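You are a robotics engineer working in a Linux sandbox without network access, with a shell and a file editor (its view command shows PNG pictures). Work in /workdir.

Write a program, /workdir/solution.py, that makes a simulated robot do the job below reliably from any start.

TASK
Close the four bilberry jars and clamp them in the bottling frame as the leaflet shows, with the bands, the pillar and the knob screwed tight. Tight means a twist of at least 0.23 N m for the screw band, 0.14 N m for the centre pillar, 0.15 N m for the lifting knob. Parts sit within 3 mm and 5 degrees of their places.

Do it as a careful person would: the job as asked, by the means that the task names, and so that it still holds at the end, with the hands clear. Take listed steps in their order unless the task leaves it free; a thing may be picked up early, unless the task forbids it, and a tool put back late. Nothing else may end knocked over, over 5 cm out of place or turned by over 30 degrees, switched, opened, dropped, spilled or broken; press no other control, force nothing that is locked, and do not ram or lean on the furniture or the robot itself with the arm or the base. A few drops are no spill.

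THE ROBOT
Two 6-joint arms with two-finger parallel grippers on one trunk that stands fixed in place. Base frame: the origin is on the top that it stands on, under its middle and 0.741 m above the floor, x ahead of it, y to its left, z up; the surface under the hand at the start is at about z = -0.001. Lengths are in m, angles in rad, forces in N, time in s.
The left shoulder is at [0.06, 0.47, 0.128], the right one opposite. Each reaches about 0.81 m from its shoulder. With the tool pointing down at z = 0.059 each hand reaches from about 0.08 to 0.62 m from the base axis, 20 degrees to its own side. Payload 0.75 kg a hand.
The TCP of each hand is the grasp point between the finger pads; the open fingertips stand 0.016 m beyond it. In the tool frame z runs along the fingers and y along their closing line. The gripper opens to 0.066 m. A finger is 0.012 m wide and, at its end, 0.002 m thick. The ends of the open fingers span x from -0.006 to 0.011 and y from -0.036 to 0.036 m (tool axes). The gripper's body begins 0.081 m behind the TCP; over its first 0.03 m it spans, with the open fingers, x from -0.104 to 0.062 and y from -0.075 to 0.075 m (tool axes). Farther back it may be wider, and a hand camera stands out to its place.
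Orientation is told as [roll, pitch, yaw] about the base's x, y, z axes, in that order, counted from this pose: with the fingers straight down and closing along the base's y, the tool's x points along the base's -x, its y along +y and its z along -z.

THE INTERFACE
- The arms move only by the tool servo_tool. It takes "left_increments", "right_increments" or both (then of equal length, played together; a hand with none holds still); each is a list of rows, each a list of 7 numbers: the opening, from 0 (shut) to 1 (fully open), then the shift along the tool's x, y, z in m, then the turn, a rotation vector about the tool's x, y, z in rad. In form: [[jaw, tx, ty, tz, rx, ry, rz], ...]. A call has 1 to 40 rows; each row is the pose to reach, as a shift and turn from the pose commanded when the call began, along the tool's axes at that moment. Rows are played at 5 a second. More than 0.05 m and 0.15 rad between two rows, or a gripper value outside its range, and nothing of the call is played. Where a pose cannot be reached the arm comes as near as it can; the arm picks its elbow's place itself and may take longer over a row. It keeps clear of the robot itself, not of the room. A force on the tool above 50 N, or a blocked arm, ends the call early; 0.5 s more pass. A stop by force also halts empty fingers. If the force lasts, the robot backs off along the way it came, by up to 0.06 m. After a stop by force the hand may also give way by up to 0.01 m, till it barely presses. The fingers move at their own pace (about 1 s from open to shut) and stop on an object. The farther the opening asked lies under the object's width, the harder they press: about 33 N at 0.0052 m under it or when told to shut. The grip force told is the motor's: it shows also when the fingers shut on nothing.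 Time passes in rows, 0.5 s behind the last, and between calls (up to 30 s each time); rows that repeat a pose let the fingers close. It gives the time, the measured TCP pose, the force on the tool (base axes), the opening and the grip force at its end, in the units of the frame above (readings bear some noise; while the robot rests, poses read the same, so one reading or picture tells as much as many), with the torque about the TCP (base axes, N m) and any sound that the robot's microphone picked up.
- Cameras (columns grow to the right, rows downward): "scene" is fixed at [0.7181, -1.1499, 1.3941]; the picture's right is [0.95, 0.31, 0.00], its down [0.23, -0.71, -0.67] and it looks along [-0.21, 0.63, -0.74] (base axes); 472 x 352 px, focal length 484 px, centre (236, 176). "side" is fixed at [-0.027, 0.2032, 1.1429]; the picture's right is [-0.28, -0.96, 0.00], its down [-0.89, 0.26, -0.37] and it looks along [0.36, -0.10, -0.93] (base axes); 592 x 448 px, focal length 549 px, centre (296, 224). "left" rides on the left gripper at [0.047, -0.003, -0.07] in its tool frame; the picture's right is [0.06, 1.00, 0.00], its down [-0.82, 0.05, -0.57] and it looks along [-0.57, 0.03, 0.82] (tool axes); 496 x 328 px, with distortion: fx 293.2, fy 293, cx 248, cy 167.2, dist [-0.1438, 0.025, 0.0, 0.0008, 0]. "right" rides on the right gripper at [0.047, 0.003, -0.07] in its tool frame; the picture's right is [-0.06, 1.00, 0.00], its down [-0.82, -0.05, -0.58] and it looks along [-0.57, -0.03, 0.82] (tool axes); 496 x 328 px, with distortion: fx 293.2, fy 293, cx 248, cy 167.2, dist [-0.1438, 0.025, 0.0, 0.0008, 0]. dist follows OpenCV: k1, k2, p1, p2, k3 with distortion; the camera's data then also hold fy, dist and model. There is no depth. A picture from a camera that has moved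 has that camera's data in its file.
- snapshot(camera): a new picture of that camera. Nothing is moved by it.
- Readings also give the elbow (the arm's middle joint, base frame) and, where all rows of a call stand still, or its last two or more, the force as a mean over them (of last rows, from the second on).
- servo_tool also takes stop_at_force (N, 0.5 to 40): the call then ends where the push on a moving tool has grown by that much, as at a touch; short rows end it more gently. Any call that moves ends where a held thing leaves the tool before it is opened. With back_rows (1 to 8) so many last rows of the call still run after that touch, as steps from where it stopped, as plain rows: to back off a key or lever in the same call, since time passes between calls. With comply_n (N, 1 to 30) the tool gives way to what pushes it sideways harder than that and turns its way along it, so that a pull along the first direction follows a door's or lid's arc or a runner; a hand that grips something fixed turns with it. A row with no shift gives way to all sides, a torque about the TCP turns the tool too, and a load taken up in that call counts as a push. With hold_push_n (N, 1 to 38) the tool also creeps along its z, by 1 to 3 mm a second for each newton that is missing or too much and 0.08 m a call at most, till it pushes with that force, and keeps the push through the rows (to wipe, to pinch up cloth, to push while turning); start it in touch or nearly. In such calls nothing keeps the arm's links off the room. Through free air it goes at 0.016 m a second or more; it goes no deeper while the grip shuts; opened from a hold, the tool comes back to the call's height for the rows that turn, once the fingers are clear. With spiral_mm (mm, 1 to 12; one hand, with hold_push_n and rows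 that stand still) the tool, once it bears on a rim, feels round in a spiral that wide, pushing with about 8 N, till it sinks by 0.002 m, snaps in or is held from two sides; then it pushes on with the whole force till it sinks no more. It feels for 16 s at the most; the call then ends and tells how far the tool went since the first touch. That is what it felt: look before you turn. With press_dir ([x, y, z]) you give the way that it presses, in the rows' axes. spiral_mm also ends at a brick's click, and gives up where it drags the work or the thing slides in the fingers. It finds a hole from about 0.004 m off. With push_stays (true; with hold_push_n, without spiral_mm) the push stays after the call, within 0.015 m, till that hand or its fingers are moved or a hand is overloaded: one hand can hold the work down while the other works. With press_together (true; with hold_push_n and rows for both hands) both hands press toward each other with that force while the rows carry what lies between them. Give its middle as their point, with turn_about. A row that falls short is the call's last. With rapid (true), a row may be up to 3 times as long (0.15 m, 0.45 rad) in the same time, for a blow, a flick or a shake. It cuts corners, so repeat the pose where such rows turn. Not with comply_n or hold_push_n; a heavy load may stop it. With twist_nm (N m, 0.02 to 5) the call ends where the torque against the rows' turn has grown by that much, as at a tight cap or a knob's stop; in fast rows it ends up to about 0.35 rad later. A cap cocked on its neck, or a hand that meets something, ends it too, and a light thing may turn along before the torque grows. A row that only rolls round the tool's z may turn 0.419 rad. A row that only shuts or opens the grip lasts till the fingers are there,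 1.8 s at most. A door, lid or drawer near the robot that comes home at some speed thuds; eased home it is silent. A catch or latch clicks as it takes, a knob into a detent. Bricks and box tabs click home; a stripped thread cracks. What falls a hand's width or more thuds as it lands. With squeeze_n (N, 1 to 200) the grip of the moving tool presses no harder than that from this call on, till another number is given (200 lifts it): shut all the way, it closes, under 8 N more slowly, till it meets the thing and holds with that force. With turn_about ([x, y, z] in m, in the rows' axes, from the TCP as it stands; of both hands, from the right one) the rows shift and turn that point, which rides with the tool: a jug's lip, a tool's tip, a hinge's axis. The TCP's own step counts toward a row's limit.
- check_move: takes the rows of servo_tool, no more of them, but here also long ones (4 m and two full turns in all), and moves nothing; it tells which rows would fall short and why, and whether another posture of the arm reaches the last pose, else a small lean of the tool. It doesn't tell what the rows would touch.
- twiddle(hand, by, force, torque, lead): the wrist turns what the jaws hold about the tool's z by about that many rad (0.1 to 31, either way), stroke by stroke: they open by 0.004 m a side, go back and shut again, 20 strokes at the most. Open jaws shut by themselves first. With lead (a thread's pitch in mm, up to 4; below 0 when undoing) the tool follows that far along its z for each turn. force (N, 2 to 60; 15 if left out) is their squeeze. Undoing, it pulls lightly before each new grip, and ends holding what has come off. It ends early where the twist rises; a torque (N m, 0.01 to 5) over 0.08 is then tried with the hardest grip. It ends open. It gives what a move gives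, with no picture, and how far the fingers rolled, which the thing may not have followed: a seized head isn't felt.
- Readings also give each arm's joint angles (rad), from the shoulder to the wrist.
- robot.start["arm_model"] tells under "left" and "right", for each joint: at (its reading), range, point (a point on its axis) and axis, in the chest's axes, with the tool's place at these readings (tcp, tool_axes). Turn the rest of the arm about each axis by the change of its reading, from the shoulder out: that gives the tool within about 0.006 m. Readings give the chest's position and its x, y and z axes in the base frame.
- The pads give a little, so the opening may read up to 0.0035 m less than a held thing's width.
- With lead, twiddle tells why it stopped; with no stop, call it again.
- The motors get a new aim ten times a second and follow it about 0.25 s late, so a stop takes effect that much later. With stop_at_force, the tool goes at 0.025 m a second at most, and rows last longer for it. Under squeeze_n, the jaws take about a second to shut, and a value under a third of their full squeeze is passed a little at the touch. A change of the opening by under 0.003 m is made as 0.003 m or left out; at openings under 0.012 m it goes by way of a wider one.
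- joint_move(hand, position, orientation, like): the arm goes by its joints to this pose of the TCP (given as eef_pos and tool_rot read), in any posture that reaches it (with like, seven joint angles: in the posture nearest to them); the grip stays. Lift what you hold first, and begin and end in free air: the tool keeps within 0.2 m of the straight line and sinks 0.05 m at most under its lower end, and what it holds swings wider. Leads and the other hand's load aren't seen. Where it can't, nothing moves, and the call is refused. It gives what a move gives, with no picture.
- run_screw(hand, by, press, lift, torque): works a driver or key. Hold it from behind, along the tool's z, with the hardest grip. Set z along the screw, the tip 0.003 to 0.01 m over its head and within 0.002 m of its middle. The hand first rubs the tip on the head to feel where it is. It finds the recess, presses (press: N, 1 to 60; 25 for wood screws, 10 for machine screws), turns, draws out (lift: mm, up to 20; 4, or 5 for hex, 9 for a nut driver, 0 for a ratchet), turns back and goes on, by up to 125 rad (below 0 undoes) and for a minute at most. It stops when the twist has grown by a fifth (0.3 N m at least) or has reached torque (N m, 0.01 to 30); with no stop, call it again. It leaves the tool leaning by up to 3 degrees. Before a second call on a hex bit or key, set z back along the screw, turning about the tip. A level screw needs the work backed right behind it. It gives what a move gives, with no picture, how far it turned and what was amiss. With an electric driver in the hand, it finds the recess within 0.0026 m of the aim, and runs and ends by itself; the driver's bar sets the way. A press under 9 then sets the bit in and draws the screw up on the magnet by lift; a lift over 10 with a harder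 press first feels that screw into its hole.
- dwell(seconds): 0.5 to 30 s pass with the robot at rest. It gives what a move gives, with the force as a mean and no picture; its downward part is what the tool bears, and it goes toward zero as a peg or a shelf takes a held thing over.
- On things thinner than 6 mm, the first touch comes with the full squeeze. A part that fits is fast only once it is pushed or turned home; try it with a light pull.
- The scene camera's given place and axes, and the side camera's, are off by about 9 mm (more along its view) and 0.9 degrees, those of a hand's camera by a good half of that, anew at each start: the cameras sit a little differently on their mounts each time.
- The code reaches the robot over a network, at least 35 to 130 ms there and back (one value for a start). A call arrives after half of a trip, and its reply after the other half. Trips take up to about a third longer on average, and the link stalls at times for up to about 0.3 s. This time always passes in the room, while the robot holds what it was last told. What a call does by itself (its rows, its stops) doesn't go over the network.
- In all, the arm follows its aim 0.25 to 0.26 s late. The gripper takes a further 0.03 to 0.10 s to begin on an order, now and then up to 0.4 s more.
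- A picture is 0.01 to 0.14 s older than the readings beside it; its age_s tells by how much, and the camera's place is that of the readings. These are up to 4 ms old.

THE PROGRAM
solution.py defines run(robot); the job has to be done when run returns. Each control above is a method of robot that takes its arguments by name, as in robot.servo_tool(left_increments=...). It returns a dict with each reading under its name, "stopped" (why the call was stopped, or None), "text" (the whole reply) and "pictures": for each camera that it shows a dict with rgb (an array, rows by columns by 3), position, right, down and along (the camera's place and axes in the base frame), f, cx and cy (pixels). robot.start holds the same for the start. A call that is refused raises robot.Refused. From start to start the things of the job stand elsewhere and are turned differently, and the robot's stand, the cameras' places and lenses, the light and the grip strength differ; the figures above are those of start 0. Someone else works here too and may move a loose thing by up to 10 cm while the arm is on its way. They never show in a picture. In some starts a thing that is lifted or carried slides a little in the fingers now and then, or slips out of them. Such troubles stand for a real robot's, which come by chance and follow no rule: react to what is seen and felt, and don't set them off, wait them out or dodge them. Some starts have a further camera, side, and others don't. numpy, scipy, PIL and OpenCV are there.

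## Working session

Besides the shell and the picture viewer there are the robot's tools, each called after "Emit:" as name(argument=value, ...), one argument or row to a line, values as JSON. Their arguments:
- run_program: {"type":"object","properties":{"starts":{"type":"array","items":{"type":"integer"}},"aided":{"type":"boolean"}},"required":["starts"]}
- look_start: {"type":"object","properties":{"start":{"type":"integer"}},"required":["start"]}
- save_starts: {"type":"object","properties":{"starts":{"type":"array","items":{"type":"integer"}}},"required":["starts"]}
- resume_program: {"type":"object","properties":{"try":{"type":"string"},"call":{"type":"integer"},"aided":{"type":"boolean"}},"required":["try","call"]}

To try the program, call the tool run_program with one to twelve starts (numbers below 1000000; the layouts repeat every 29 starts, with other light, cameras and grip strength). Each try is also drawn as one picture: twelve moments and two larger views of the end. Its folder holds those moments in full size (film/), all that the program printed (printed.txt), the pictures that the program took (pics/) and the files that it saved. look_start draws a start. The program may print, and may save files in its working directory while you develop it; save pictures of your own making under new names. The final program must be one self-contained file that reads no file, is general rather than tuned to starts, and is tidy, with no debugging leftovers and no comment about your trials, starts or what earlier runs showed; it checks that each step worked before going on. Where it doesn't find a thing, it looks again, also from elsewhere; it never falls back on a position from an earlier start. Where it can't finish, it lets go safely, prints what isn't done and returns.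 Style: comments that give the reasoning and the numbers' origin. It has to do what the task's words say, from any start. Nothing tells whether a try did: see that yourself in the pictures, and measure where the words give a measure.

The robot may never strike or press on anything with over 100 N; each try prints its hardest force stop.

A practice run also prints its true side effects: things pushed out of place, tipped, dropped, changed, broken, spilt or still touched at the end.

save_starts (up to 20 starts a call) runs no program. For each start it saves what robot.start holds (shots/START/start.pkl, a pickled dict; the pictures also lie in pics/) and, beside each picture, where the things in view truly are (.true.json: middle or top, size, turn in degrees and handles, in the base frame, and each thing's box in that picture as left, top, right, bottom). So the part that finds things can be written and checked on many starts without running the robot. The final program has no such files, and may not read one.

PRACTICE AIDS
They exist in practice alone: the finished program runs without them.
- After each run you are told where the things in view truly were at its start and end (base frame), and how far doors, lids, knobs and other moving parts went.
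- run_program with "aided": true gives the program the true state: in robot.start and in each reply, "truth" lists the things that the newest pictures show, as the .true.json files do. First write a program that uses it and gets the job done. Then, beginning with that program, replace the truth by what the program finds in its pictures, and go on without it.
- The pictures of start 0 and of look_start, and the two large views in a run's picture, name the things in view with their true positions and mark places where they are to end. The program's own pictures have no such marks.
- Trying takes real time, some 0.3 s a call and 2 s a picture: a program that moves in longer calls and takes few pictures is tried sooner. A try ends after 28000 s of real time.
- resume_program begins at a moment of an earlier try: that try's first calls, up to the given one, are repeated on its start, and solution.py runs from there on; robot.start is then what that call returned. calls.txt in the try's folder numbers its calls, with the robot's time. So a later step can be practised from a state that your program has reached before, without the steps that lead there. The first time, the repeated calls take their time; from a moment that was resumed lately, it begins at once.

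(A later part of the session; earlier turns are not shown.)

```bash
cd /workdir && cat src/a_geom.py src/b_arm.py
```

```text
"""Closes four bilberry jars and clamps them in the bottling frame.

The leaflet's order is kept: jars, sealing rings, glass discs, screw bands, centre pillar,
keeper plate, lifting knob.

The arms' readings are off by degrees and the fits are about a millimetre wide, so the hand
cameras do the measuring:
  1. Both hands look over the table. Those pictures find the parts and the free room, and
     they calibrate each arm (joint offsets, sag, camera mount) and the table's height.
  2. Each part is looked at again from close by before it is taken, then in the fingers
     together with the frame before it is set in, and once more after it is let go.
Lengths are in m, angles in rad, forces in N.
"""
import itertools
from collections import namedtuple

import cv2
import numpy as np
from scipy import ndimage
from scipy.optimize import linear_sum_assignment, lsq_linear
from scipy.spatial.transform import Rotation


class Trouble(Exception):
    """A step did not work; the message says which and how."""


# ----------------------------------------------------------------------------------------
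# Geometry and kinematics
# ----------------------------------------------------------------------------------------

UP = np.array([0.0, 0.0, 1.0])
DOWN = np.diag([-1.0, 1.0, -1.0])  # the tool's axes at roll = pitch = yaw = 0


def rotation(vector):
    return Rotation.from_rotvec(np.reshape(vector, (-1, 3))).as_matrix().reshape(np.shape(vector) + (3,))


def rotation_vector(matrix):
    return Rotation.from_matrix(matrix).as_rotvec()


def about_z(angle):
    return (np.multiply.outer(np.cos(angle), [[1, 0, 0], [0, 1, 0], [0, 0, 0]]) + np.diag(UP)
            + np.multiply.outer(np.sin(angle), [[0, -1, 0], [1, 0, 0], [0, 0, 0]]))


def about_y(angle):
    return np.roll(about_z(angle), (-1, -1), (-2, -1))


def wrap(angle, period=2 * np.pi):
    return (angle + period / 2) % period - period / 2


def norm(vectors):
    return np.sqrt(np.einsum("...i,...i", vectors, vectors))


def unit(vectors):
    return vectors / np.maximum(norm(vectors), 1e-12)[..., None]


def bearing(vector):
    return np.arctan2(vector[..., 1], vector[..., 0])


def carried(offset):
    """Turns a shift and turn about one point into the same motion about a point `offset` away."""
    matrix = np.eye(6)
    matrix[:3, 3:] = np.cross(np.eye(3), offset).T
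    return matrix


def tool_axes(yaw, lean=0.0):
    """Fingers down, closing line level; with lean > 0 they point ahead, along the yaw."""
    return about_z(yaw) @ about_y(-lean) @ DOWN


def yaw_of(axes):
    return np.arctan2(-axes[..., 0, 1], axes[..., 1, 1])


def tilt_of(axes):
    """How far a tool's or a part's z is from plumb."""
    return np.arccos(np.minimum(abs(axes[..., 2, 2]), 1))


def ahead_of(axes):
    """The level direction in which a hand's camera looks."""
    return about_z(yaw_of(axes))[..., 0]


class Links:
    """One arm's kinematics, in angles of its own that are alike for both arms: waist,
    shoulder (0 upright), elbow (0 straight), forearm roll, wrist pitch, wrist roll."""

    REAL = [0, 1, 3, 4, 5, 6]  # the third of the seven readings belongs to no joint

    def __init__(self, model, chest):
        points = np.array(model["point"])[self.REAL] + chest
        self.shoulder, elbow, wrist = points[1], points[2], points[4]
        upper, fore = elbow - self.shoulder, wrist - elbow
        hand = np.array(model["tcp"]) + chest - wrist
        self.lengths = norm(np.array([upper, fore, hand]))
        axes = np.array(model["axis"])[self.REAL]
        self.signs = np.sign([axes[0, 2], 1, 1, axes[3] @ fore, 1, axes[5] @ hand])
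        # The upper arm is cranked: it is not upright when the shoulder reads zero.
        crank = np.arctan2(upper @ np.cross(axes[1], UP), upper[2]) - model["at"][1]
        self.zero = np.array([0, crank, -crank, 0, 0, 0])
        self.low, self.high = np.sort([self.angles(end) for end in np.transpose(model["range"])], 0)

    def angles(self, readings):
        return np.array(readings)[self.REAL] * self.signs + self.zero

    def chain(self, angles):
        """The elbow, the wrist, the TCP, the tool's axes and the six joints' axes."""
        a = np.moveaxis(np.asarray(angles), -1, 0)
        waist = about_z(a[0])
        fore = waist @ about_y(a[1] + a[2])
        rolled = fore @ about_z(a[3])
        tool = rolled @ about_y(a[4]) @ about_z(a[5])
        elbow = self.shoulder + self.lengths[0] * (waist @ about_y(a[1]))[..., 2]
        wrist = elbow + self.lengths[1] * fore[..., 2]
        tcp = wrist + self.lengths[2] * tool[..., 2]
        axes = [waist[..., 2], waist[..., 1], waist[..., 1], fore[..., 2], rolled[..., 1], tool[..., 2]]
        return elbow, wrist, tcp, tool, np.stack(axes, -2)

    def pose(self, angles):
        return self.chain(angles)[2:4]

    def jacobian(self, angles):
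        """Shift of the TCP and turn of the tool (rows) for each joint (columns)."""
        elbow, wrist, tcp, _, axes = self.chain(angles)
        pivots = np.array([self.shoulder, self.shoulder, elbow, wrist, wrist, wrist])
        return np.vstack([np.cross(axes, tcp - pivots).T, axes.T])

    def levers(self, angles):
        """Gravity's lever at each joint, the weight taken to sit in the gripper's body."""
        elbow, wrist, tcp, _, axes = self.chain(angles)
        pivots = np.array([self.shoulder, self.shoulder, elbow, wrist, wrist, wrist])
        return -np.cross(axes, (wrist + tcp) / 2 - pivots)[:, 2]

    def solve(self, tcp, axes):
        """The elbow-up angles for poses; out of reach, the elbow comes out straight."""
        upper, fore, hand = self.lengths
        wrist = tcp - hand * axes[..., 2] - self.shoulder
        waist = bearing(wrist)
        elbow = np.arccos(np.clip((norm(wrist) ** 2 - upper**2 - fore**2) / (2 * upper * fore), -1, 1))
        shoulder = np.arctan2(norm(wrist[..., :2]), wrist[..., 2]) - np.arctan2(
            fore * np.sin(elbow), upper + fore * np.cos(elbow))
        rest = np.swapaxes(about_z(waist) @ about_y(shoulder + elbow), -1, -2) @ axes
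        return np.stack([waist, shoulder, elbow, np.arctan2(rest[..., 1, 2], rest[..., 0, 2]),
                         np.arccos(np.clip(rest[..., 2, 2], -1, 1)),
                         np.arctan2(rest[..., 2, 1], -rest[..., 2, 0])], -1)


# ----------------------------------------------------------------------------------------
# Moving an arm
# ----------------------------------------------------------------------------------------

OPEN = 0.066  # the gripper's full opening
TIP = 0.016  # the fingertips stand this far beyond the TCP
POST = 0.03  # the radius of the post that stands on the origin
SHOULDER, ROLL = np.eye(6)[[1, 5]]
STIFFNESS = 250  # of the shoulder, in N m for each rad


class Lag:
    """How far a joint's command has to lie beyond the angle at which it is to rest.

    Gravity pulls each joint below its command and friction holds it back against the way it
    last went; at the stretched shoulder the two ways lie 0.045 rad (25 mm) apart. The first
    guesses below are this kind of arm's; a Kalman filter for each joint rescales them from
    every free move and keeps a drifting rest, which also takes up a load's weight.
    """

    SAG = np.array([0, -0.057, -0.016, 0, 0, 0])  # rad per m of gravity's lever
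    PLAY = np.array([0.003, 0.009, 0.008, 0.003, 0.006, 0.003])  # half of friction's band
    PLAY_PER_LEVER = np.array([0, 0.026, 0, 0, 0, 0])
    SCATTER = 0.004  # of the place where a joint comes to rest

    def __init__(self):
        self.state = np.tile([0.0, 1.0, 1.0], (6, 1))  # rest, factor of SAG, factor of PLAY
        self.spread = np.tile(np.diag([0.002**2, 0.3**2, 0.4**2]), (6, 1, 1))

    def terms(self, levers, way):
        play = self.PLAY + self.PLAY_PER_LEVER * abs(levers)
        return np.stack([np.ones(6), self.SAG * levers, way * play], 1)

    def expected(self, levers, way):
        return (self.terms(levers, way) * self.state).sum(1)

    def loosen(self, by):
        self.spread[:, 0, 0] += np.square(by)

    def learn(self, levers, way, lag, moved):
        self.loosen((self.SAG != 0) * min(0.0005 + 0.01 * abs(moved).max(), 0.002) + 0.0002)
        terms = self.terms(levers, way)
        for j in np.flatnonzero((abs(way) > 0.99) & (moved * way > 0.002)):
            pull = self.spread[j] @ terms[j]
            gain = pull / (terms[j] @ pull + self.SCATTER**2)
            self.state[j] += gain * np.clip(lag[j] - terms[j] @ self.state[j], -0.015, 0.015)
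            self.spread[j] -= np.outer(gain, pull)


class Arm:
    """One arm. Poses given to it and read from it are true ones, as far as calibrated."""

    def __init__(self, robot, name):
        self.robot, self.name = robot, name
        self.links = Links(robot.start["arm_model"][name], np.array(robot.start["chest position"]))
        self.side = np.sign(self.links.shoulder[1])
        # The joints' offsets (6), the foot's shift and turn (6), the camera's shift and turn (6).
        self.errors = np.zeros(18)
        self.lag, self.way = Lag(), np.zeros(6)
        self.opening, self.squeeze = OPEN, None
        self.grip = self.held = None  # how it holds a part, and that part in the tool frame
        self.read(robot.start)
        self.command = self.read_pose
        self.command_known = False
        picture = robot.start["pictures"][name]
        tcp, axes = self.read_pose
        camera = np.column_stack([picture[axis] for axis in ("right", "down", "along")])
        self.told_mount = axes.T @ (picture["position"] - tcp), rotation(rotation_vector(axes.T @ camera))

    def read(self, reply):
        def value(key):
            return np.array(reply[f"{self.name}_{key}"])

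        self.read_pose = value("eef_pos"), Rotation.from_euler("xyz", value("tool_rot")).as_matrix() @ DOWN
        self.angles = self.links.angles(value("joint angles"))
        self.force, self.moment = value("wrist_force"), value("moment")
        self.width, self.pinch = float(value("gripper_width")), float(value("grasp_force"))

    def true_pose(self, angles, read_pose):
        """The pose reading is finer than the angles, so it is corrected, not replaced."""
        (ideal, real), (ideal_axes, real_axes) = self.links.pose([angles, angles + self.errors[:6]])
        shoulder, tilt = self.links.shoulder, rotation(self.errors[9:12])
        return (shoulder + self.errors[6:9] + tilt @ (read_pose[0] + real - ideal - shoulder),
                tilt @ real_axes @ ideal_axes.T @ read_pose[1])

    @property
    def tcp(self):
        return self.true_pose(self.angles, self.read_pose)[0]

    @property
    def axes(self):
        return self.true_pose(self.angles, self.read_pose)[1]

    @property
    def tool(self):
        return Thing(None, self.tcp, self.axes)

    def mount(self):
        """The camera's place and axes in the tool frame."""
        return self.told_mount[0] + self.errors[12:15], rotation(self.errors[15:]) @ self.told_mount[1]

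    def bearing_to(self, point):
        return bearing(point[:2] - self.links.shoulder[:2])

    def angles_for(self, tcp, axes):
        """The readings at which the tool truly has this pose."""
        shoulder, tilt = self.links.shoulder, rotation(self.errors[9:12])
        return self.links.solve(shoulder + (tcp - shoulder - self.errors[6:9]) @ tilt, tilt.T @ axes) - self.errors[:6]

    def reaches(self, tcp, axes):
        """Whether poses lie inside the joints' ranges, with elbow and wrist not quite straight and
        the forearm's axis 7 cm from the post."""
        angles = self.angles_for(tcp, axes)
        inside = ((angles > self.links.low + 0.05) & (angles < self.links.high - 0.05)).all(-1)
        foot, span = self.links.shoulder[:2], (tcp - self.links.lengths[2] * axes[..., 2] - self.links.shoulder)[..., :2]
        clear = norm(foot + np.clip(-span @ foot / norm(span) ** 2, 0, 1)[..., None] * span) > POST + 0.07
        return inside & clear & (angles[..., 2] + min(self.errors[2], 0) > 0.15) & (angles[..., 4] > 0.3)

    def within_reach(self, tcp, axes, elbow=0.3):
        """The place drawn toward the shoulder, as far as it takes to keep the elbow this bent."""
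        upper, fore, hand = self.links.lengths
        wrist = tcp - hand * axes[..., 2] - self.links.shoulder - self.errors[6:9]
        most = np.sqrt(upper**2 + fore**2 + 2 * upper * fore * np.cos(elbow) - wrist[..., 2] ** 2)
        return tcp - unit(wrist * [1, 1, 0]) * np.maximum(norm(wrist[..., :2]) - most, 0)[..., None]

    def polar_pose(self, inward, radius, height, lean=0.0, turn=0.0):
        """A pose told from the shoulder; its angles count toward the other arm."""
        angle = -self.side * inward
        place = self.links.shoulder * [1, 1, 0] + [radius * np.cos(angle), radius * np.sin(angle), height]
        return place, tool_axes(angle - self.side * turn, lean)

    def play(self, poses, **options):
        """Commands raw poses as rows. Returns why the robot stopped early, or None."""
        if self.squeeze:
            options["squeeze_n"] = self.squeeze
        for first in range(0, len(poses), 40):
            part = poses[first:first + 40]
            place, axes = self.command
            rows = [[float(np.clip(self.opening / OPEN, 0, 1)), *(axes.T @ (p - place)).tolist(),
                     *rotation_vector(axes.T @ a).tolist()] for p, a in part]
            reply = self.robot.servo_tool(**{f"{self.name}_increments": rows}, **options)
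            self.read(reply)
            stopped = reply["stopped"] or ("out of reach" if "out of reach" in reply["text"] else None)
            if stopped:
                # After a stop the robot commands about the pose that it has reached.
                self.command, self.command_known = self.read_pose, False
                return stopped
            self.command = part[-1]
        return None

    def follow(self, path, free=True, extra=0.0, **options):
        """Goes through joint readings, each commanded ahead by its lag and by `extra`."""
        begin = before = self.angles
        poses = [self.command]
        for angles in path:
            self.way = np.clip(self.way + (angles - before) / 0.001, -1, 1)
            before = angles
            command = angles + self.lag.expected(self.links.levers(angles), self.way) + extra
            command[2] = max(command[2], 0.08)  # a straight elbow could flip over
            poses += between(poses[-1], self.links.pose(command), 0.048, 0.145)
        stopped = self.play(poses[1:] + poses[-1:], **options)
        if free and not stopped:
            self.lag.learn(self.links.levers(self.angles), self.way, command - self.angles, self.angles - begin)
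        return stopped

    def nudge(self, changes, **options):
        """Moves the joints by small changes. Whatever lag or push they have now is kept."""
        lag = self.links.solve(*self.command) - self.angles
        return self.follow(self.angles + changes, False, lag - self.lag.expected(self.links.levers(self.angles), self.way),
                           **options)

    def motion_at(self, point):
        """How each joint shifts a point of the tool (given in the tool frame) and turns it."""
        return carried(self.axes @ point) @ self.links.jacobian(self.angles + self.errors[:6])

    def creep(self, point, aim, axes, tilt=0.05):
        """A short, exact move, which brings a point of the tool to `aim`.

        If it can be helped, no joint with much friction turns back, for that would miss by a
        millimetre or two; the wrist makes up for it, and may `tilt` the tool that much.
        """
        weights = np.array([1, 1, 0.5] + [MM / tilt] * 3)
        miss = np.concatenate([aim - self.tool.at(point), rotation_vector(axes @ self.axes.T)])
        sticky, free = np.array([0, 1, 1, 0, 1, 0]) * self.way, np.array([1e-6, 1, 1, 1, 1, 1])
        onward = lsq_linear(weights[:, None] * self.motion_at(point), weights * miss,
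                            (-free * (sticky <= 0), free * (sticky >= 0)), "bvls", 1e-14)
        change = onward.x if norm(onward.fun) < MM else np.linalg.solve(self.motion_at(point), miss)
        rows = int(norm(miss[:3]) / 0.004) + 1
        return self.nudge(np.arange(1, rows + 1)[:, None] / rows * change)

    @property
    def burden(self):
        """The torque with which the shoulder presses the tool down, beyond its friction of 1.3 N m.
        The readings are the joints' torques, told as a force and a moment at the wrist."""
        wrist, axes = self.links.chain(self.angles)[1::3]
        return max(-axes[1] @ (np.cross(wrist - self.links.shoulder, self.force) + self.moment) - 1.3, 0)

    def poise(self, changes=np.zeros((1, 6)), sinking=False):
        """Commands small changes of the joints, counted from the middle of friction's band, where
        a joint neither pushes nor creeps. A `sinking` shoulder's count from the band's lower end,
        and it goes on pressing with up to 1 N m."""
        levers, way, command = self.links.levers(self.angles), SHOULDER * sinking, self.links.solve(*self.command)
        rest = np.where((self.way != 0) | changes.any(0), self.angles + self.lag.expected(levers, 0), command)
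        rest[1] = (command + self.lag.expected(levers, way) - self.lag.expected(levers, self.way))[1]
        rest[1] -= max(self.burden - sinking, 0) / STIFFNESS
        self.way = way
        return self.play([self.links.pose(rest + change) for change in [*changes, changes[-1]]])

    def sway(self, point, offsets, sinking=False):
        """Moves a point of the tool through level offsets from where it is, by the wrist alone.
        Returns by how much the wrist's joints fell short."""
        wrist = offsets * [1, 1, 0] @ np.linalg.inv(self.motion_at(point)[[0, 1, 5], 3:]).T
        expected = self.angles[3:] + wrist[-1]
        self.poise(np.pad(wrist, [(0, 0), (3, 0)]), sinking)
        return expected - self.angles[3:]

    def stir(self, point, aim, radius, rows, sinking=False):
        """Lets a point of the tool spiral in on `aim`, which shakes the wrist free of its friction."""
        spiral = np.linspace(radius, 0, rows)[:, None] * about_z(np.arange(rows) * 0.6 * np.pi)[..., 0]
        return self.sway(point, aim - self.tool.at(point) + spiral, sinking)

    def centre(self, point, aim, within=0.0005):
        """Brings a point of the tool to where `lower` will take it on to `aim`.

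        The joints stick and slip in steps of some 1.5 mm, but a spiral from twice that ends
        within about 0.5 mm; a worse one is done again.
        """
        for attempt in range(8):
            here, descent = self.tool.at(point), self.motion_at(point)[:3, 1]
            start = aim + descent * (here - aim)[2] / descent[2]
            log('    centre', (here - start)[:2] * 1e3)
            if norm(start - here) < within * (1 + attempt / 8):
                break
            self.lag.state[3:, 0] += 0.3 * self.stir(point, start, 0.0028, 8)

    def lower(self, point, height, beyond=0.0):
        """Lowers a point of the tool to a height and gently `beyond` it, or till it bears on something.

        The shoulder alone moves. The other joints rest in their friction, so the way is exact.
        """
        lever = -self.motion_at(point)[2, 1]
        for _ in range(12):
            above = self.tool.at(point)[2] - height
            if above + beyond < 0.0012 or self.burden > 2 * lever:
                break
            step = np.clip(above, min(beyond, 0.0025), 0.009)
            self.poise(np.linspace(0, step / lever, int(step / 0.003) + 2)[:, None] * SHOULDER, True)
            log('    lower', step * 1e3, (self.tool.at(point)[2] - height) * 1e3, self.burden / lever)

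    @property
    def twist(self):
        """The torque with which the wrist screws in, its own friction included."""
        return -self.moment @ self.read_pose[1][:, 2]

    def roll(self, by, step, lead=0.0, **options):
        """Rolls the wrist by `step` a row; the shoulder follows a thread down by `lead` a turn."""
        way = ROLL - SHOULDER * lead / (2 * np.pi) / self.links.jacobian(self.angles)[2, 1]
        command, angles = self.links.solve(*self.command), np.linspace(0, by, int(abs(by) / step) + 2)
        return self.play([self.links.pose(command + angle * way) for angle in [*angles[1:], by]], **options)

    def go(self, poses, **options):
        return self.follow([self.angles_for(*pose) for pose in poses], **options)

    def line(self, tcp, axes, step=0.02, **options):
        """Goes straight to a pose, by `step` in each fifth of a second."""
        return self.go(between((self.tcp, self.axes), (tcp, axes), step, 0.13), **options)

    def arc(self, start, end):
        """The way between two poses round the shoulder, on which no joint passes its end."""
        places, axes = (np.array(pair) for pair in zip(start, end))
        angles, offsets = self.angles_for(places, axes), places - self.links.shoulder
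        polar = np.column_stack([bearing(offsets), norm(offsets[:, :2]), offsets[:, 2]])
        yaws = angles[:, 0] - angles[:, 5]
        tilts = about_z(-yaws) @ axes
        tilting = rotation_vector(tilts[1] @ tilts[0].T)
        length = norm((polar[1] - polar[0]) * [polar[:, 1].max(), 1, 1])
        count = int(max(length / 0.035, (abs(yaws[1] - yaws[0]) + norm(tilting)) / 0.13)) + 1
        poses = []
        for share in np.arange(1, count + 1) / count:
            angle, radius, height = polar[0] + share * (polar[1] - polar[0])
            place = self.links.shoulder + [radius * np.cos(angle), radius * np.sin(angle), height]
            poses.append((place, about_z(yaws[0] + share * (yaws[1] - yaws[0])) @ rotation(share * tilting) @ tilts[0]))
        return poses

    def fix_command(self):
        """Rows count from the commanded pose, which no reading tells; a joint move sets it."""
        place, axes = self.links.pose(self.angles + self.lag.expected(self.links.levers(self.angles), 0))
        try:
            reply = self.robot.joint_move(hand=self.name, position=place.tolist(),
                                          orientation=Rotation.from_matrix(axes @ DOWN).as_euler("xyz").tolist())
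        except self.robot.Refused:
            self.lag.loosen(0.005)
            return
        self.read(reply)
        self.way, self.command_known = np.zeros(6), not reply["stopped"]
        self.command = (place, axes) if self.command_known else self.read_pose

    def set_fingers(self, opening, squeeze=None):
        self.opening, self.squeeze = opening, squeeze or self.squeeze
        self.play([self.command] * 2)


def between(start, end, step, turn):
    """Evenly spaced poses after `start` up to `end`, no farther apart than step and turn."""
    shift, turning = end[0] - start[0], rotation_vector(start[1].T @ end[1])
    count = int(max(norm(shift) / step, norm(turning) / turn)) + 1
    return [(start[0] + s * shift, start[1] @ rotation(s * turning)) for s in np.arange(1, count + 1) / count]
```

```bash
cd /workdir && cat src/c_shapes.py src/f_find.py src/h_plan.py
```

```text
# ----------------------------------------------------------------------------------------
# The parts' shapes
# ----------------------------------------------------------------------------------------

MM = 0.001
NEAR, FAR, WHOLE = 1, -1, 0  # the half of a rim that shows as an edge, seen from the camera


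def circle(radius, count=40):
    """Points of an outline (mm) and their outward normals."""
    normals = about_z(np.arange(count) * 2 * np.pi / count)[:, :2, 0]
    return radius * normals, normals


def flats(half, length, count, sides=4, middle=(0, 0)):
    """The same for the straight stretches of a regular polygon."""
    turns = about_z(np.arange(sides) * 2 * np.pi / sides)[:, None, :2]
    points = half * turns[..., 0] + np.linspace(-0.5, 0.5, count)[:, None] * length * turns[..., 1]
    return points.reshape(-1, 2) + middle, np.repeat(turns[:, 0, :, 0], count, 0)


def rounded_square(half, corner):
    points, normals = circle(corner)
    return points + (half - corner) * np.sign(normals.round(6)), normals


class Shape:
    """A kind of part, told in mm from the middle of its top face.

    `rims` are (outline, depth under the top, visible half); `walls` are (outline, from depth,
    to depth) and give the two upright edges of the silhouette. As an obstacle it is a prism
    of this `width` and `height` with rounded corners; its upper end lies `above` the top.
    """

    def __init__(self, name, width, height, rims=(), walls=(), sides=0, corner=None, above=0):
        self.name, self.rims, self.walls, self.sides = name, rims, walls, sides
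        self.width, self.height, self.above = width * MM, height * MM, above * MM
        self.corner = corner * MM if corner else self.width / 2

    def edges(self, eye):
        """Points on the edges that show from `eye`, and the edges' directions there."""
        points, tangents = [], []
        for (outline, normals), depth, half in self.rims:
            facing = (unit(eye[:2] / MM - outline) * normals).sum(1)
            shown = (facing * half > 0.1) | (half == WHOLE)
            points.append(np.column_stack([outline, np.full(len(outline), -depth)])[shown])
            tangents.append(np.cross(UP, np.pad(normals, [(0, 0), (0, 1)]))[shown])
        for (outline, _), upper, lower in self.walls:
            if norm(eye[:2] / MM) > 1.3 * norm(outline).max():
                aside = wrap(bearing(eye[:2] / MM - outline) - bearing(eye))
                for corner in outline[[aside.argmin(), aside.argmax()]]:
                    depths = np.arange(upper + 2, lower - 1, 4)
                    points.append(np.column_stack([np.tile(corner, (len(depths), 1)), -depths]))
                    tangents.append(np.tile(UP, (len(depths), 1)))
        return np.vstack(points) * MM, np.vstack(tangents)


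# The sizes are read off close pictures of the parts.
POCKETS = [(x, y) for x in (-56, 56) for y in (-56, 56)]
FRAME = Shape("bottling frame", 200, 32, sides=4, corner=2,
              rims=[(flats(100, 190, 32), 0, WHOLE), (flats(100, 170, 8), 28, NEAR)]
              + [(flats(26.6, 46, 8, middle=pocket), 0.3, WHOLE) for pocket in POCKETS])
JAR = Shape("jar", 52, 81, sides=4, corner=11.5,
            rims=[(circle(16.8), 0.5, WHOLE), (circle(22.3), 4, FAR), (circle(16.6), 11.7, FAR),
                  (circle(24.3), 16.4, NEAR), (flats(26, 26, 8), 79, NEAR), (flats(22.8, 30, 8), 76.3, NEAR),
                  (flats(25.8, 28, 6), 26, FAR)],
            walls=[(rounded_square(26, 11.5), 28, 76), (rounded_square(22.7, 6.5), 28, 76)])
MOUTH = Shape("jar", 52, 81, rims=JAR.rims[:4])
RING = Shape("sealing ring", 47, 4,
             rims=[(circle(23.25), 0, FAR), (circle(23.15), 3.4, NEAR), (circle(19.35), 0.2, WHOLE)])
DISC = Shape("glass disc", 46, 12, rims=[(circle(22.8), 0.4, FAR), (circle(22.65), 5.3, NEAR)])
BAND = Shape("screw band", 53, 20, rims=[(circle(25.4), 0.2, FAR), (circle(17.55), 0, WHOLE)],
             walls=[(circle(25.75), 0, 20)])
PILLAR = Shape("centre pillar", 22, 62, sides=6, above=33,
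               rims=[(flats(11.1, 8, 4, 6), 0, WHOLE), (flats(11.1, 8, 4, 6), 62, NEAR), (circle(3.3, 12), -33, FAR)],
               walls=[(flats(11.1, 12.8, 2, 6), 0, 62), (circle(3.5), -30, -2)])
PLATE = Shape("keeper plate", 176, 22, above=-18,
              rims=[(circle(13.8), 0.3, WHOLE), (circle(4.1, 16), 0, WHOLE), (circle(87.7, 80), 19, WHOLE)])
KNOB = Shape("lifting knob", 38, 25,
             rims=[(circle(18.8), 0.7, FAR), (circle(18.5), 15.4, NEAR), (circle(17.8), 0, NEAR)],
             walls=[(circle(19), 1, 16)])
SPOT = Shape("seat", 1, 1)  # the middle of a pocket or of the frame, level with the frame's top
RACK = Shape("ring rack", 96, 12)  # the stretch of the rack's board round one peg


class Thing:
    """A part with its pose: the middle of its top face, and its axes."""

    def __init__(self, shape, top, axes=np.eye(3)):
        self.shape, self.top, self.axes = shape, np.array(top, float), axes

    def moved(self, twist):
        return Thing(self.shape, self.top + twist[:3], rotation(twist[3:]) @ self.axes)

    def at(self, points):
        return self.top + np.asarray(points) @ self.axes.T

    @property
    def foot(self):
        return self.at([0, 0, -self.shape.height])

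    @property
    def askew(self):
        """Whether it leans by more than a fit errs (3 degrees)."""
        return tilt_of(self.axes) > 0.052

    def inside(self, other):
        """Another thing as told from this one."""
        return Thing(other.shape, (other.top - self.top) @ self.axes, self.axes.T @ other.axes)

    def outside(self, other):
        """The reverse of `inside`."""
        return Thing(other.shape, self.at(other.top), self.axes @ other.axes)

    def become(self, other):
        self.top, self.axes = other.top, other.axes

    def gap(self, points):
        """How far points lie beside it, seen from above."""
        straight = self.shape.width / 2 - self.shape.corner
        x, y = np.moveaxis(abs((points - self.top)[..., :2] @ self.axes[:2, :2]) - straight, -1, 0)
        return np.hypot(np.maximum(x, 0), np.maximum(y, 0)) + np.minimum(np.maximum(x, y), 0) - self.shape.corner

    def hides(self, points, eye, margin=MM):
        """Whether the lines of sight to these points pass through it."""
        sight, offset = eye - points, (self.top - points)[..., :2]
        heights = self.top[2] + np.array([-self.shape.height, self.shape.above])
        first, last = (np.clip((z - points[..., 2]) / sight[..., 2], 0, 1) for z in heights)
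        nearest = np.clip((offset * sight[..., :2]).sum(-1) / (norm(sight[..., :2]) ** 2 + 1e-9), first, last)
        return (last > first) & (self.gap(points + nearest[..., None] * sight) < margin)


# ----------------------------------------------------------------------------------------
# Finding things on the table
# ----------------------------------------------------------------------------------------

CELL = 0.004
# Maps of the table cover what the two arms can reach.
GRID = np.stack(np.meshgrid(np.arange(-0.25, 0.85, CELL), np.arange(-0.85, 0.95, CELL), [0.0], indexing="ij"), -1)[:, :, 0]


def ramp(value, low, high):
    return np.clip((value - low) / (high - low), 0, 1)


def mean_within(values, inner, outer):
    """The mean of a map over a ring round each cell."""
    span = np.arange(-int(outer / CELL) - 1, int(outer / CELL) + 2) * CELL
    radius = np.hypot(span, span[:, None])
    kernel = ramp(radius, outer + CELL / 2, outer - CELL / 2) * ramp(radius, inner - CELL, inner)
    return cv2.filter2D(values, -1, kernel / kernel.sum())


def tints(image):
    """Red and blue against green, as logarithms, which shade and exposure hardly change."""
    levels = np.log(image + 8)
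    return levels[..., 0] - levels[..., 1], levels[..., 2] - levels[..., 1]


class Colours:
    """How much each pixel of a view looks like the table or like each kind of part, 0 to 1.

    The table is the one large surface that lacks red. The limits for the parts lie between
    their own tints (red, blue): berries (0.3, 0.25), rubber (0.5, -0.2), brass (0.2, -0.7),
    and those of the things beside them: wood (0.17, -0.17), steel and paper (0.05, 0).
    """

    def __init__(self, view, table_tint):
        red, blue = tints(view.image)
        table_red, table_blue = table_tint
        self.table = ramp(red, 0.25 * table_red, 0.6 * table_red) * ramp(abs(blue - table_blue), 0.25, 0.15)
        # Pale and dark things stand out best in red, against the table's own level near by.
        level = np.log(view.image[..., 0] + 8)
        ground = cv2.blur(level * self.table, (91, 91)) / (cv2.blur(self.table, (91, 91)) + 1e-6)
        grey = ramp(red, 0.3, 0.2) * ramp(blue, -0.35, -0.2)
        steel = ramp(level - ground, 0.1, 0.35) * grey * (1 - self.table)
        self.like = {
            FRAME: steel, PLATE: steel, PILLAR: steel,
            JAR: ramp(np.minimum(red, blue + 0.05), 0.08, 0.22),
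            RING: ramp(red, 0.22, 0.4) * ramp(blue, 0.1, 0) * ramp(red + blue, -0.2, 0),
            DISC: ramp(level - ground, 0.08, 0.3) * ramp(red, 0.06, -0.04) * grey,
            BAND: ramp(blue, -0.2, -0.4) * ramp(red + blue, -0.05, -0.25),
            KNOB: ramp(level - red - ground + table_red, -0.15, -0.45) * grey * (1 - self.table) * ramp(blue, 0.35, 0.2),
        }


# The radii (mm) between which a part's top shows its colour, and how deep under the top.
FACES = {FRAME: (0, 100, 0), JAR: (0, 14, 6), RING: (19, 24, 0), DISC: (0, 21, 0), BAND: (17, 26, 3),
         PILLAR: (0, 9, 0), PLATE: (0, 85, 19), KNOB: (0, 17, 3)}


def table_tint(views):
    """The table's tint in one camera: the middle one among all pixels that lack red."""
    red, blue = tints(np.array([view.image[::8, ::8] for view in views]))
    lacking = red < 0.6 * np.percentile(red, 5)
    return np.median(red[lacking]), np.median(blue[lacking])


def candidates(shape, height, views, count):
    """The places where, over all views, a part's colour shows on its face and not round it."""
    inner, outer, depth = np.array(FACES[shape]) * MM
    points = GRID + (height - depth) * UP
    total, weights = np.zeros((2, *GRID.shape[:2])), 0.0
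    for view in views:
        weight = view.shows(points) / (1 + (norm(points - view.eye) / 0.5) ** 4)
        pixels = view.project(points)
        total += weight * [sample(view.colours.like[shape], pixels), sample(view.colours.table, pixels)]
        weights = weights + weight
    colour, table = total / (weights + 0.05)
    score = mean_within(colour, inner, outer) - mean_within(colour, 1.2 * outer + 0.008, 1.5 * outer + 0.012)
    score *= ramp(mean_within(table, outer, outer + 0.06), 0.03, 0.15)
    peaks = (score == ndimage.maximum_filter(score, int(2 * outer / CELL) + 1)) & (score > 0.08)
    order = np.argsort(-score[peaks])[:count]
    return [(Thing(shape, place + height * UP), value) for place, value in zip(GRID[peaks][order], score[peaks][order])]


# ----------------------------------------------------------------------------------------
# Planning grips and ways
# ----------------------------------------------------------------------------------------

# How deep under a part's top the pads touch it, how far the fingertips reach beyond that, its
# width there, the squeeze, where its axis lies in the tool's x and y, how wide the fingers gape.
Grip = namedtuple("Grip", "touch beyond width squeeze x y gape", defaults=(0.0, 0.0, OPEN))
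GRIPS = {JAR: Grip(0.037, 0, 0.052, 30, 0.002), RING: Grip(0.002, 0.002, 0.004, 15, 0.003, -0.0213, 0.016),
         DISC: Grip(0.0025, 0.002, 0.045, 15, 0.003), BAND: Grip(0.008, 0.005, 0.052, 20),
         PILLAR: Grip(0.008, 0.008, 0.022, 30), PLATE: Grip(0.008, 0.007, 0.0295, 33, 0.002),
         KNOB: Grip(0.007, 0.005, 0.038, 20)}
# A ring on its peg can only be taken across. A squeeze would fold it, so it is cradled: with the
# fingertips on the rack's board it lies just above the pads, which stand out by a millimetre.
CRADLE = Grip(0.002, 0.013, 0.0448, 200, 0.003, 0, 0.053)
PADS = np.array([0.003, 0, TIP])  # midway between the fingertips, in the tool frame
# Points on the open hand: the fingers' tips, middles and roots, the camera, the body's underside.
HAND = np.array([(x, side * y, z) for side in (1, -1)
                 for xs, y, z in [((-6, 11), 36, 16), ((-14, 15), 49, -15), ((-22, 22), 62, -48), ((47, 60), 20, -68)]
                 for x in xs]
                + [(x, y, -81) for x in np.linspace(-104, 62, 7) for y in np.linspace(-75, 75, 6)]) * MM
CRUISE = 0.21  # the TCP's height on long ways: a carried jar then clears the others by 4 cm
YAWS = np.arange(24) * np.pi / 12
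LEANS = np.array([0, 0.05, 0.1, 0.2, 0.3, 0.4, 0.5, 0.6, 0.7, 0.8])
DETOUR = 8  # what a second grip is reckoned to cost, where a lean of 0.3 rad costs 1

Leg = namedtuple("Leg", "cost arm grip take put target")  # take and put are the tool's axes


def grip_place(part, grip, axes):
    """The TCP's place for gripping a part with these tool axes."""
    normal = part.axes[:, 2]
    across = unit(axes[..., 1] - np.multiply.outer(axes[..., 1] @ normal / normal[2], UP))
    return part.top - grip.touch * normal - grip.y * across - axes @ [grip.x, 0, TIP - grip.beyond]


def lookout(scene, seat, grip, axes):
    """Where the TCP halts before a seat: the camera sees past the held part, which clears the jars."""
    back = {JAR: 0.07, RING: 0.005, DISC: 0.07, PLATE: 0.03}.get(seat.shape, 0.1) + 0.06 * tilt_of(axes)
    rise = max(scene.table + 0.12 - seat.foot[2], FITS[seat.shape].entry + 0.025)
    beside = grip._replace(y=-grip.y / 2)
    return grip_place(seat, beside, axes) + rise * UP - ahead_of(axes) * back[..., None]


def crowding(scene, tcp, axes, but=(), hand=HAND):
    """A cost for each pose that grows as the hand comes nearer than 25 mm to anything."""
    points = tcp[..., None, :] + hand @ np.swapaxes(axes, -1, -2)
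    cells = np.moveaxis((points - GRID[0, 0])[..., :2] / CELL, -1, 0)
    # The leaflet's stand, the one tall thing near the work, leans back by a quarter.
    gaps = [ndimage.map_coordinates(scene.room, cells, order=1, mode="nearest") + 0.25 * points[..., 2],
            norm(points[..., :2]) - POST - 0.02]
    gaps += [np.maximum(thing.gap(points), points[..., 2] - thing.top[2] - thing.shape.above)
             for thing in scene.things(but) if thing.gap(tcp).min() < 0.15]
    return ((np.clip(0.025 - np.min(gaps, -1), 0, 0.04) / 0.012) ** 4).sum(0)


def grip_costs(scene, arm, part, grip, axes, but):
    """How awkward it is to hold a part at its place with each of these axes, and to lift it."""
    tcp, seated = grip_place(part, grip, axes), scene.frame.gap(part.top) < 0
    raised = tcp + (0.01 + seated * FITS[part.shape].entry) * UP
    lifted, high = raised + 0.04 * UP, tcp + (scene.table + CRUISE - tcp[..., 2:]) * UP
    possible = (arm.reaches(tcp, axes) & arm.reaches(arm.within_reach(high, axes), axes)
                & (norm(arm.within_reach(raised, axes) - raised) < 1e-6))
    angles = arm.angles_for(tcp, axes)
    but = but + [thing for thing in scene.things() if thing.gap(part.top) < 0]
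    # A nearly straight elbow makes the height unsteady, by up to 3 mm.
    cost = (crowding(scene, tcp, axes, but) + norm(arm.within_reach(lifted, axes, 0.5) - lifted) / 0.01
            + (tilt_of(axes) / (0.07 if grip is CRADLE else 0.3)) ** 2
            + (angles[..., 3] / 0.4) ** 2 + (angles[..., 5] / 2.2) ** 2 + (0.7 / np.maximum(angles[..., 2], 0.1)) ** 4)
    if part.askew:  # a wall is taken where it is highest, anything else where it is level
        cost += ((axes[..., :2, 1] @ unit(part.axes[:2, 2]) - np.sign(grip.y)) / 0.2) ** 2
    if seated:
        halt = arm.within_reach(lookout(scene, part, grip, axes), axes)
        possible &= arm.reaches(halt, axes)
        # The wrist's roll does the screwing, so its axis should stand plumb.
        cost += crowding(scene, halt, axes, but) + bool(FITS[part.shape].thread) * (tilt_of(axes) / 0.02) ** 2
    return np.where(possible, cost, np.inf)


def grip_axes(part, by_flats=True):
    """The tool axes to choose from, by lean and yaw. What has flat sides is taken by two of them."""
    sides = part.shape.sides if by_flats else 0
    yaws = yaw_of(part.axes) + np.pi / 2 + np.arange(sides) * 2 * np.pi / sides if sides else YAWS
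    return tool_axes(yaws, LEANS[:, None])


def best_leg(scene, arms, part, grip, target):
    """The easiest way to carry a part to a target. It stays level, so the tool keeps its lean."""
    takes, puts, legs = grip_axes(part), grip_axes(target, part.shape is JAR), []
    for arm in arms:
        costs = (grip_costs(scene, arm, part, grip, takes, [part])[:, :, None]
                 + grip_costs(scene, arm, target, grip, puts, [part])[:, None, :])
        lean, take, put = np.unravel_index(costs.argmin(), costs.shape)
        legs.append(Leg(costs.min(), arm, grip, takes[lean, take], puts[lean, put], target))
    return min(legs, key=lambda leg: leg.cost)


def free_spots(scene, part):
    """Places on the bare table, near the frame, where a part could be laid down."""
    points = GRID[::6, ::6] + (scene.table + part.shape.height) * UP
    gaps = np.min([scene.room[::6, ::6]] + [thing.gap(points) for thing in scene.things([part])], 0)
    points = points[gaps > min(part.shape.width / 2 + 0.022, gaps.max() - MM)]
    nearest = np.argsort(norm((points - scene.frame.top) * [0.6, 1, 0]))[:40]
    return [Thing(part.shape, point) for point in points[nearest]]


def next_pair(scene, arms, shape):
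    """Which part goes to which stack next, so that all of its kind go most easily.

    The hardest jar goes first, while the frame is still open; of the others the easiest does.
    """
    parts, stacks = scene.lying(shape), scene.waiting(shape)
    costs = np.array([[min(best_leg(scene, arms, part, GRIPS[shape], scene.seat(stack, shape)).cost, 100)
                       for stack in stacks] for part in parts])
    pairs = sorted(zip(*linear_sum_assignment(costs)), key=lambda pair: costs[pair], reverse=shape is JAR)
    return parts[pairs[0][0]], stacks[pairs[0][1]]


def detour(scene, arms, part, seat):
    """A leg to a handier place on the table, for a part that lies badly; or None.

    A ring goes on its jar only by its wall and from the bare table, for that grip is exact.
    """
    grip = GRIPS[part.shape]
    grips, direct = [grip], np.inf
    if part.askew:
        grips = [grip, grip._replace(y=-grip.y)]
    elif part.shape is RING and abs(part.top[2] - scene.table - PEG_TOP) < 0.006:
        grips = [CRADLE]
    else:
        direct = best_leg(scene, arms, part, grip, seat).cost
    if direct < DETOUR:
        return None
    legs = [best_leg(scene, arms, part, first, spot) for first in set(grips) for spot in free_spots(scene, part)]
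    costs = [0.5 * leg.cost + best_leg(scene, arms, leg.target, grip, seat).cost for leg in legs]
    return legs[np.argmin(costs)] if min(costs) + DETOUR < direct else None


def way_to_table(scene, arm):
    """A leg that rids a hand of the part that it holds."""
    puts, legs = tool_axes(YAWS, tilt_of(arm.held.axes)), []
    for spot in free_spots(scene, arm.held):
        costs = grip_costs(scene, arm, spot, arm.grip, puts, [])
        spot.axes = about_z(YAWS[costs.argmin()])
        legs.append(Leg(costs.min(), arm, arm.grip, None, puts[costs.argmin()], spot))
    return min(legs, key=lambda leg: leg.cost)


def stroke_range(scene, arm, stack, lean):
    """The wrist's rolls, round the present one, through which the hand can turn without a touch."""
    # A leaning hand cants the part by the lean times the angle turned; 0.03 rad is harmless.
    steps = np.arange(0, max(0.03 / max(lean, 0.005), 0.6), 0.05)
    ends = []
    for turns in (-steps, steps):
        rolls, axes = arm.angles[5] + turns, arm.axes @ about_z(turns)
        crowded = crowding(scene, arm.tcp, axes, stack)
        free = (crowded < crowded[0] + 2) & (rolls > arm.links.low[5] + 0.1) & (rolls < arm.links.high[5] - 0.45)
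        ends.append(rolls[max(np.cumprod(free).sum() - 1, 0)])
    return min(ends[0], ends[1] - 1.1), ends[1]


def route(scene, arm, tcp, axes):
    """Up, round the shoulder and down; where something is in the way, nearer to the shoulder."""
    def raised(place, tool):
        return arm.within_reach(place + max(scene.table + CRUISE - place[2], 0) * UP, tool), tool

    def tucked(place, tool, radius):
        offset = (place - arm.links.shoulder) * [1, 1, 0]
        return place - unit(offset) * max(norm(offset) - radius, 0), tool

    def upright(place, tool, start, end):
        heights = np.linspace(start, end, int(abs(end - start) / 0.025) + 2)[1:]
        return [(arm.within_reach(np.array([*place[:2], height]), tool), tool) for height in heights]

    first, last = raised(arm.tcp, arm.axes), raised(tcp, axes)
    hand, ways = HAND, []
    if arm.held and arm.held.shape is PLATE:
        hand = np.vstack([HAND, arm.held.at(PLATE.edges(UP)[0][::4])])
    for radius in (1, 0.45, 0.38, 0.3, 0.22):
        stops = [first, tucked(*first, radius), tucked(*last, radius), last] if radius < 1 else [first, last]
        way = [(arm.within_reach(*pose), pose[1]) for pair in itertools.pairwise(stops) for pose in arm.arc(*pair)]
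        places, tools = (np.array(column) for column in zip(*way))
        ways.append((crowding(scene, places, tools, hand=hand).max() + 100 * (~arm.reaches(places, tools)).any() - radius, way))
    return (upright(arm.tcp, arm.axes, arm.tcp[2], first[0][2]) + min(ways, key=lambda entry: entry[0])[1]
            + upright(tcp, axes, last[0][2], tcp[2]))
```

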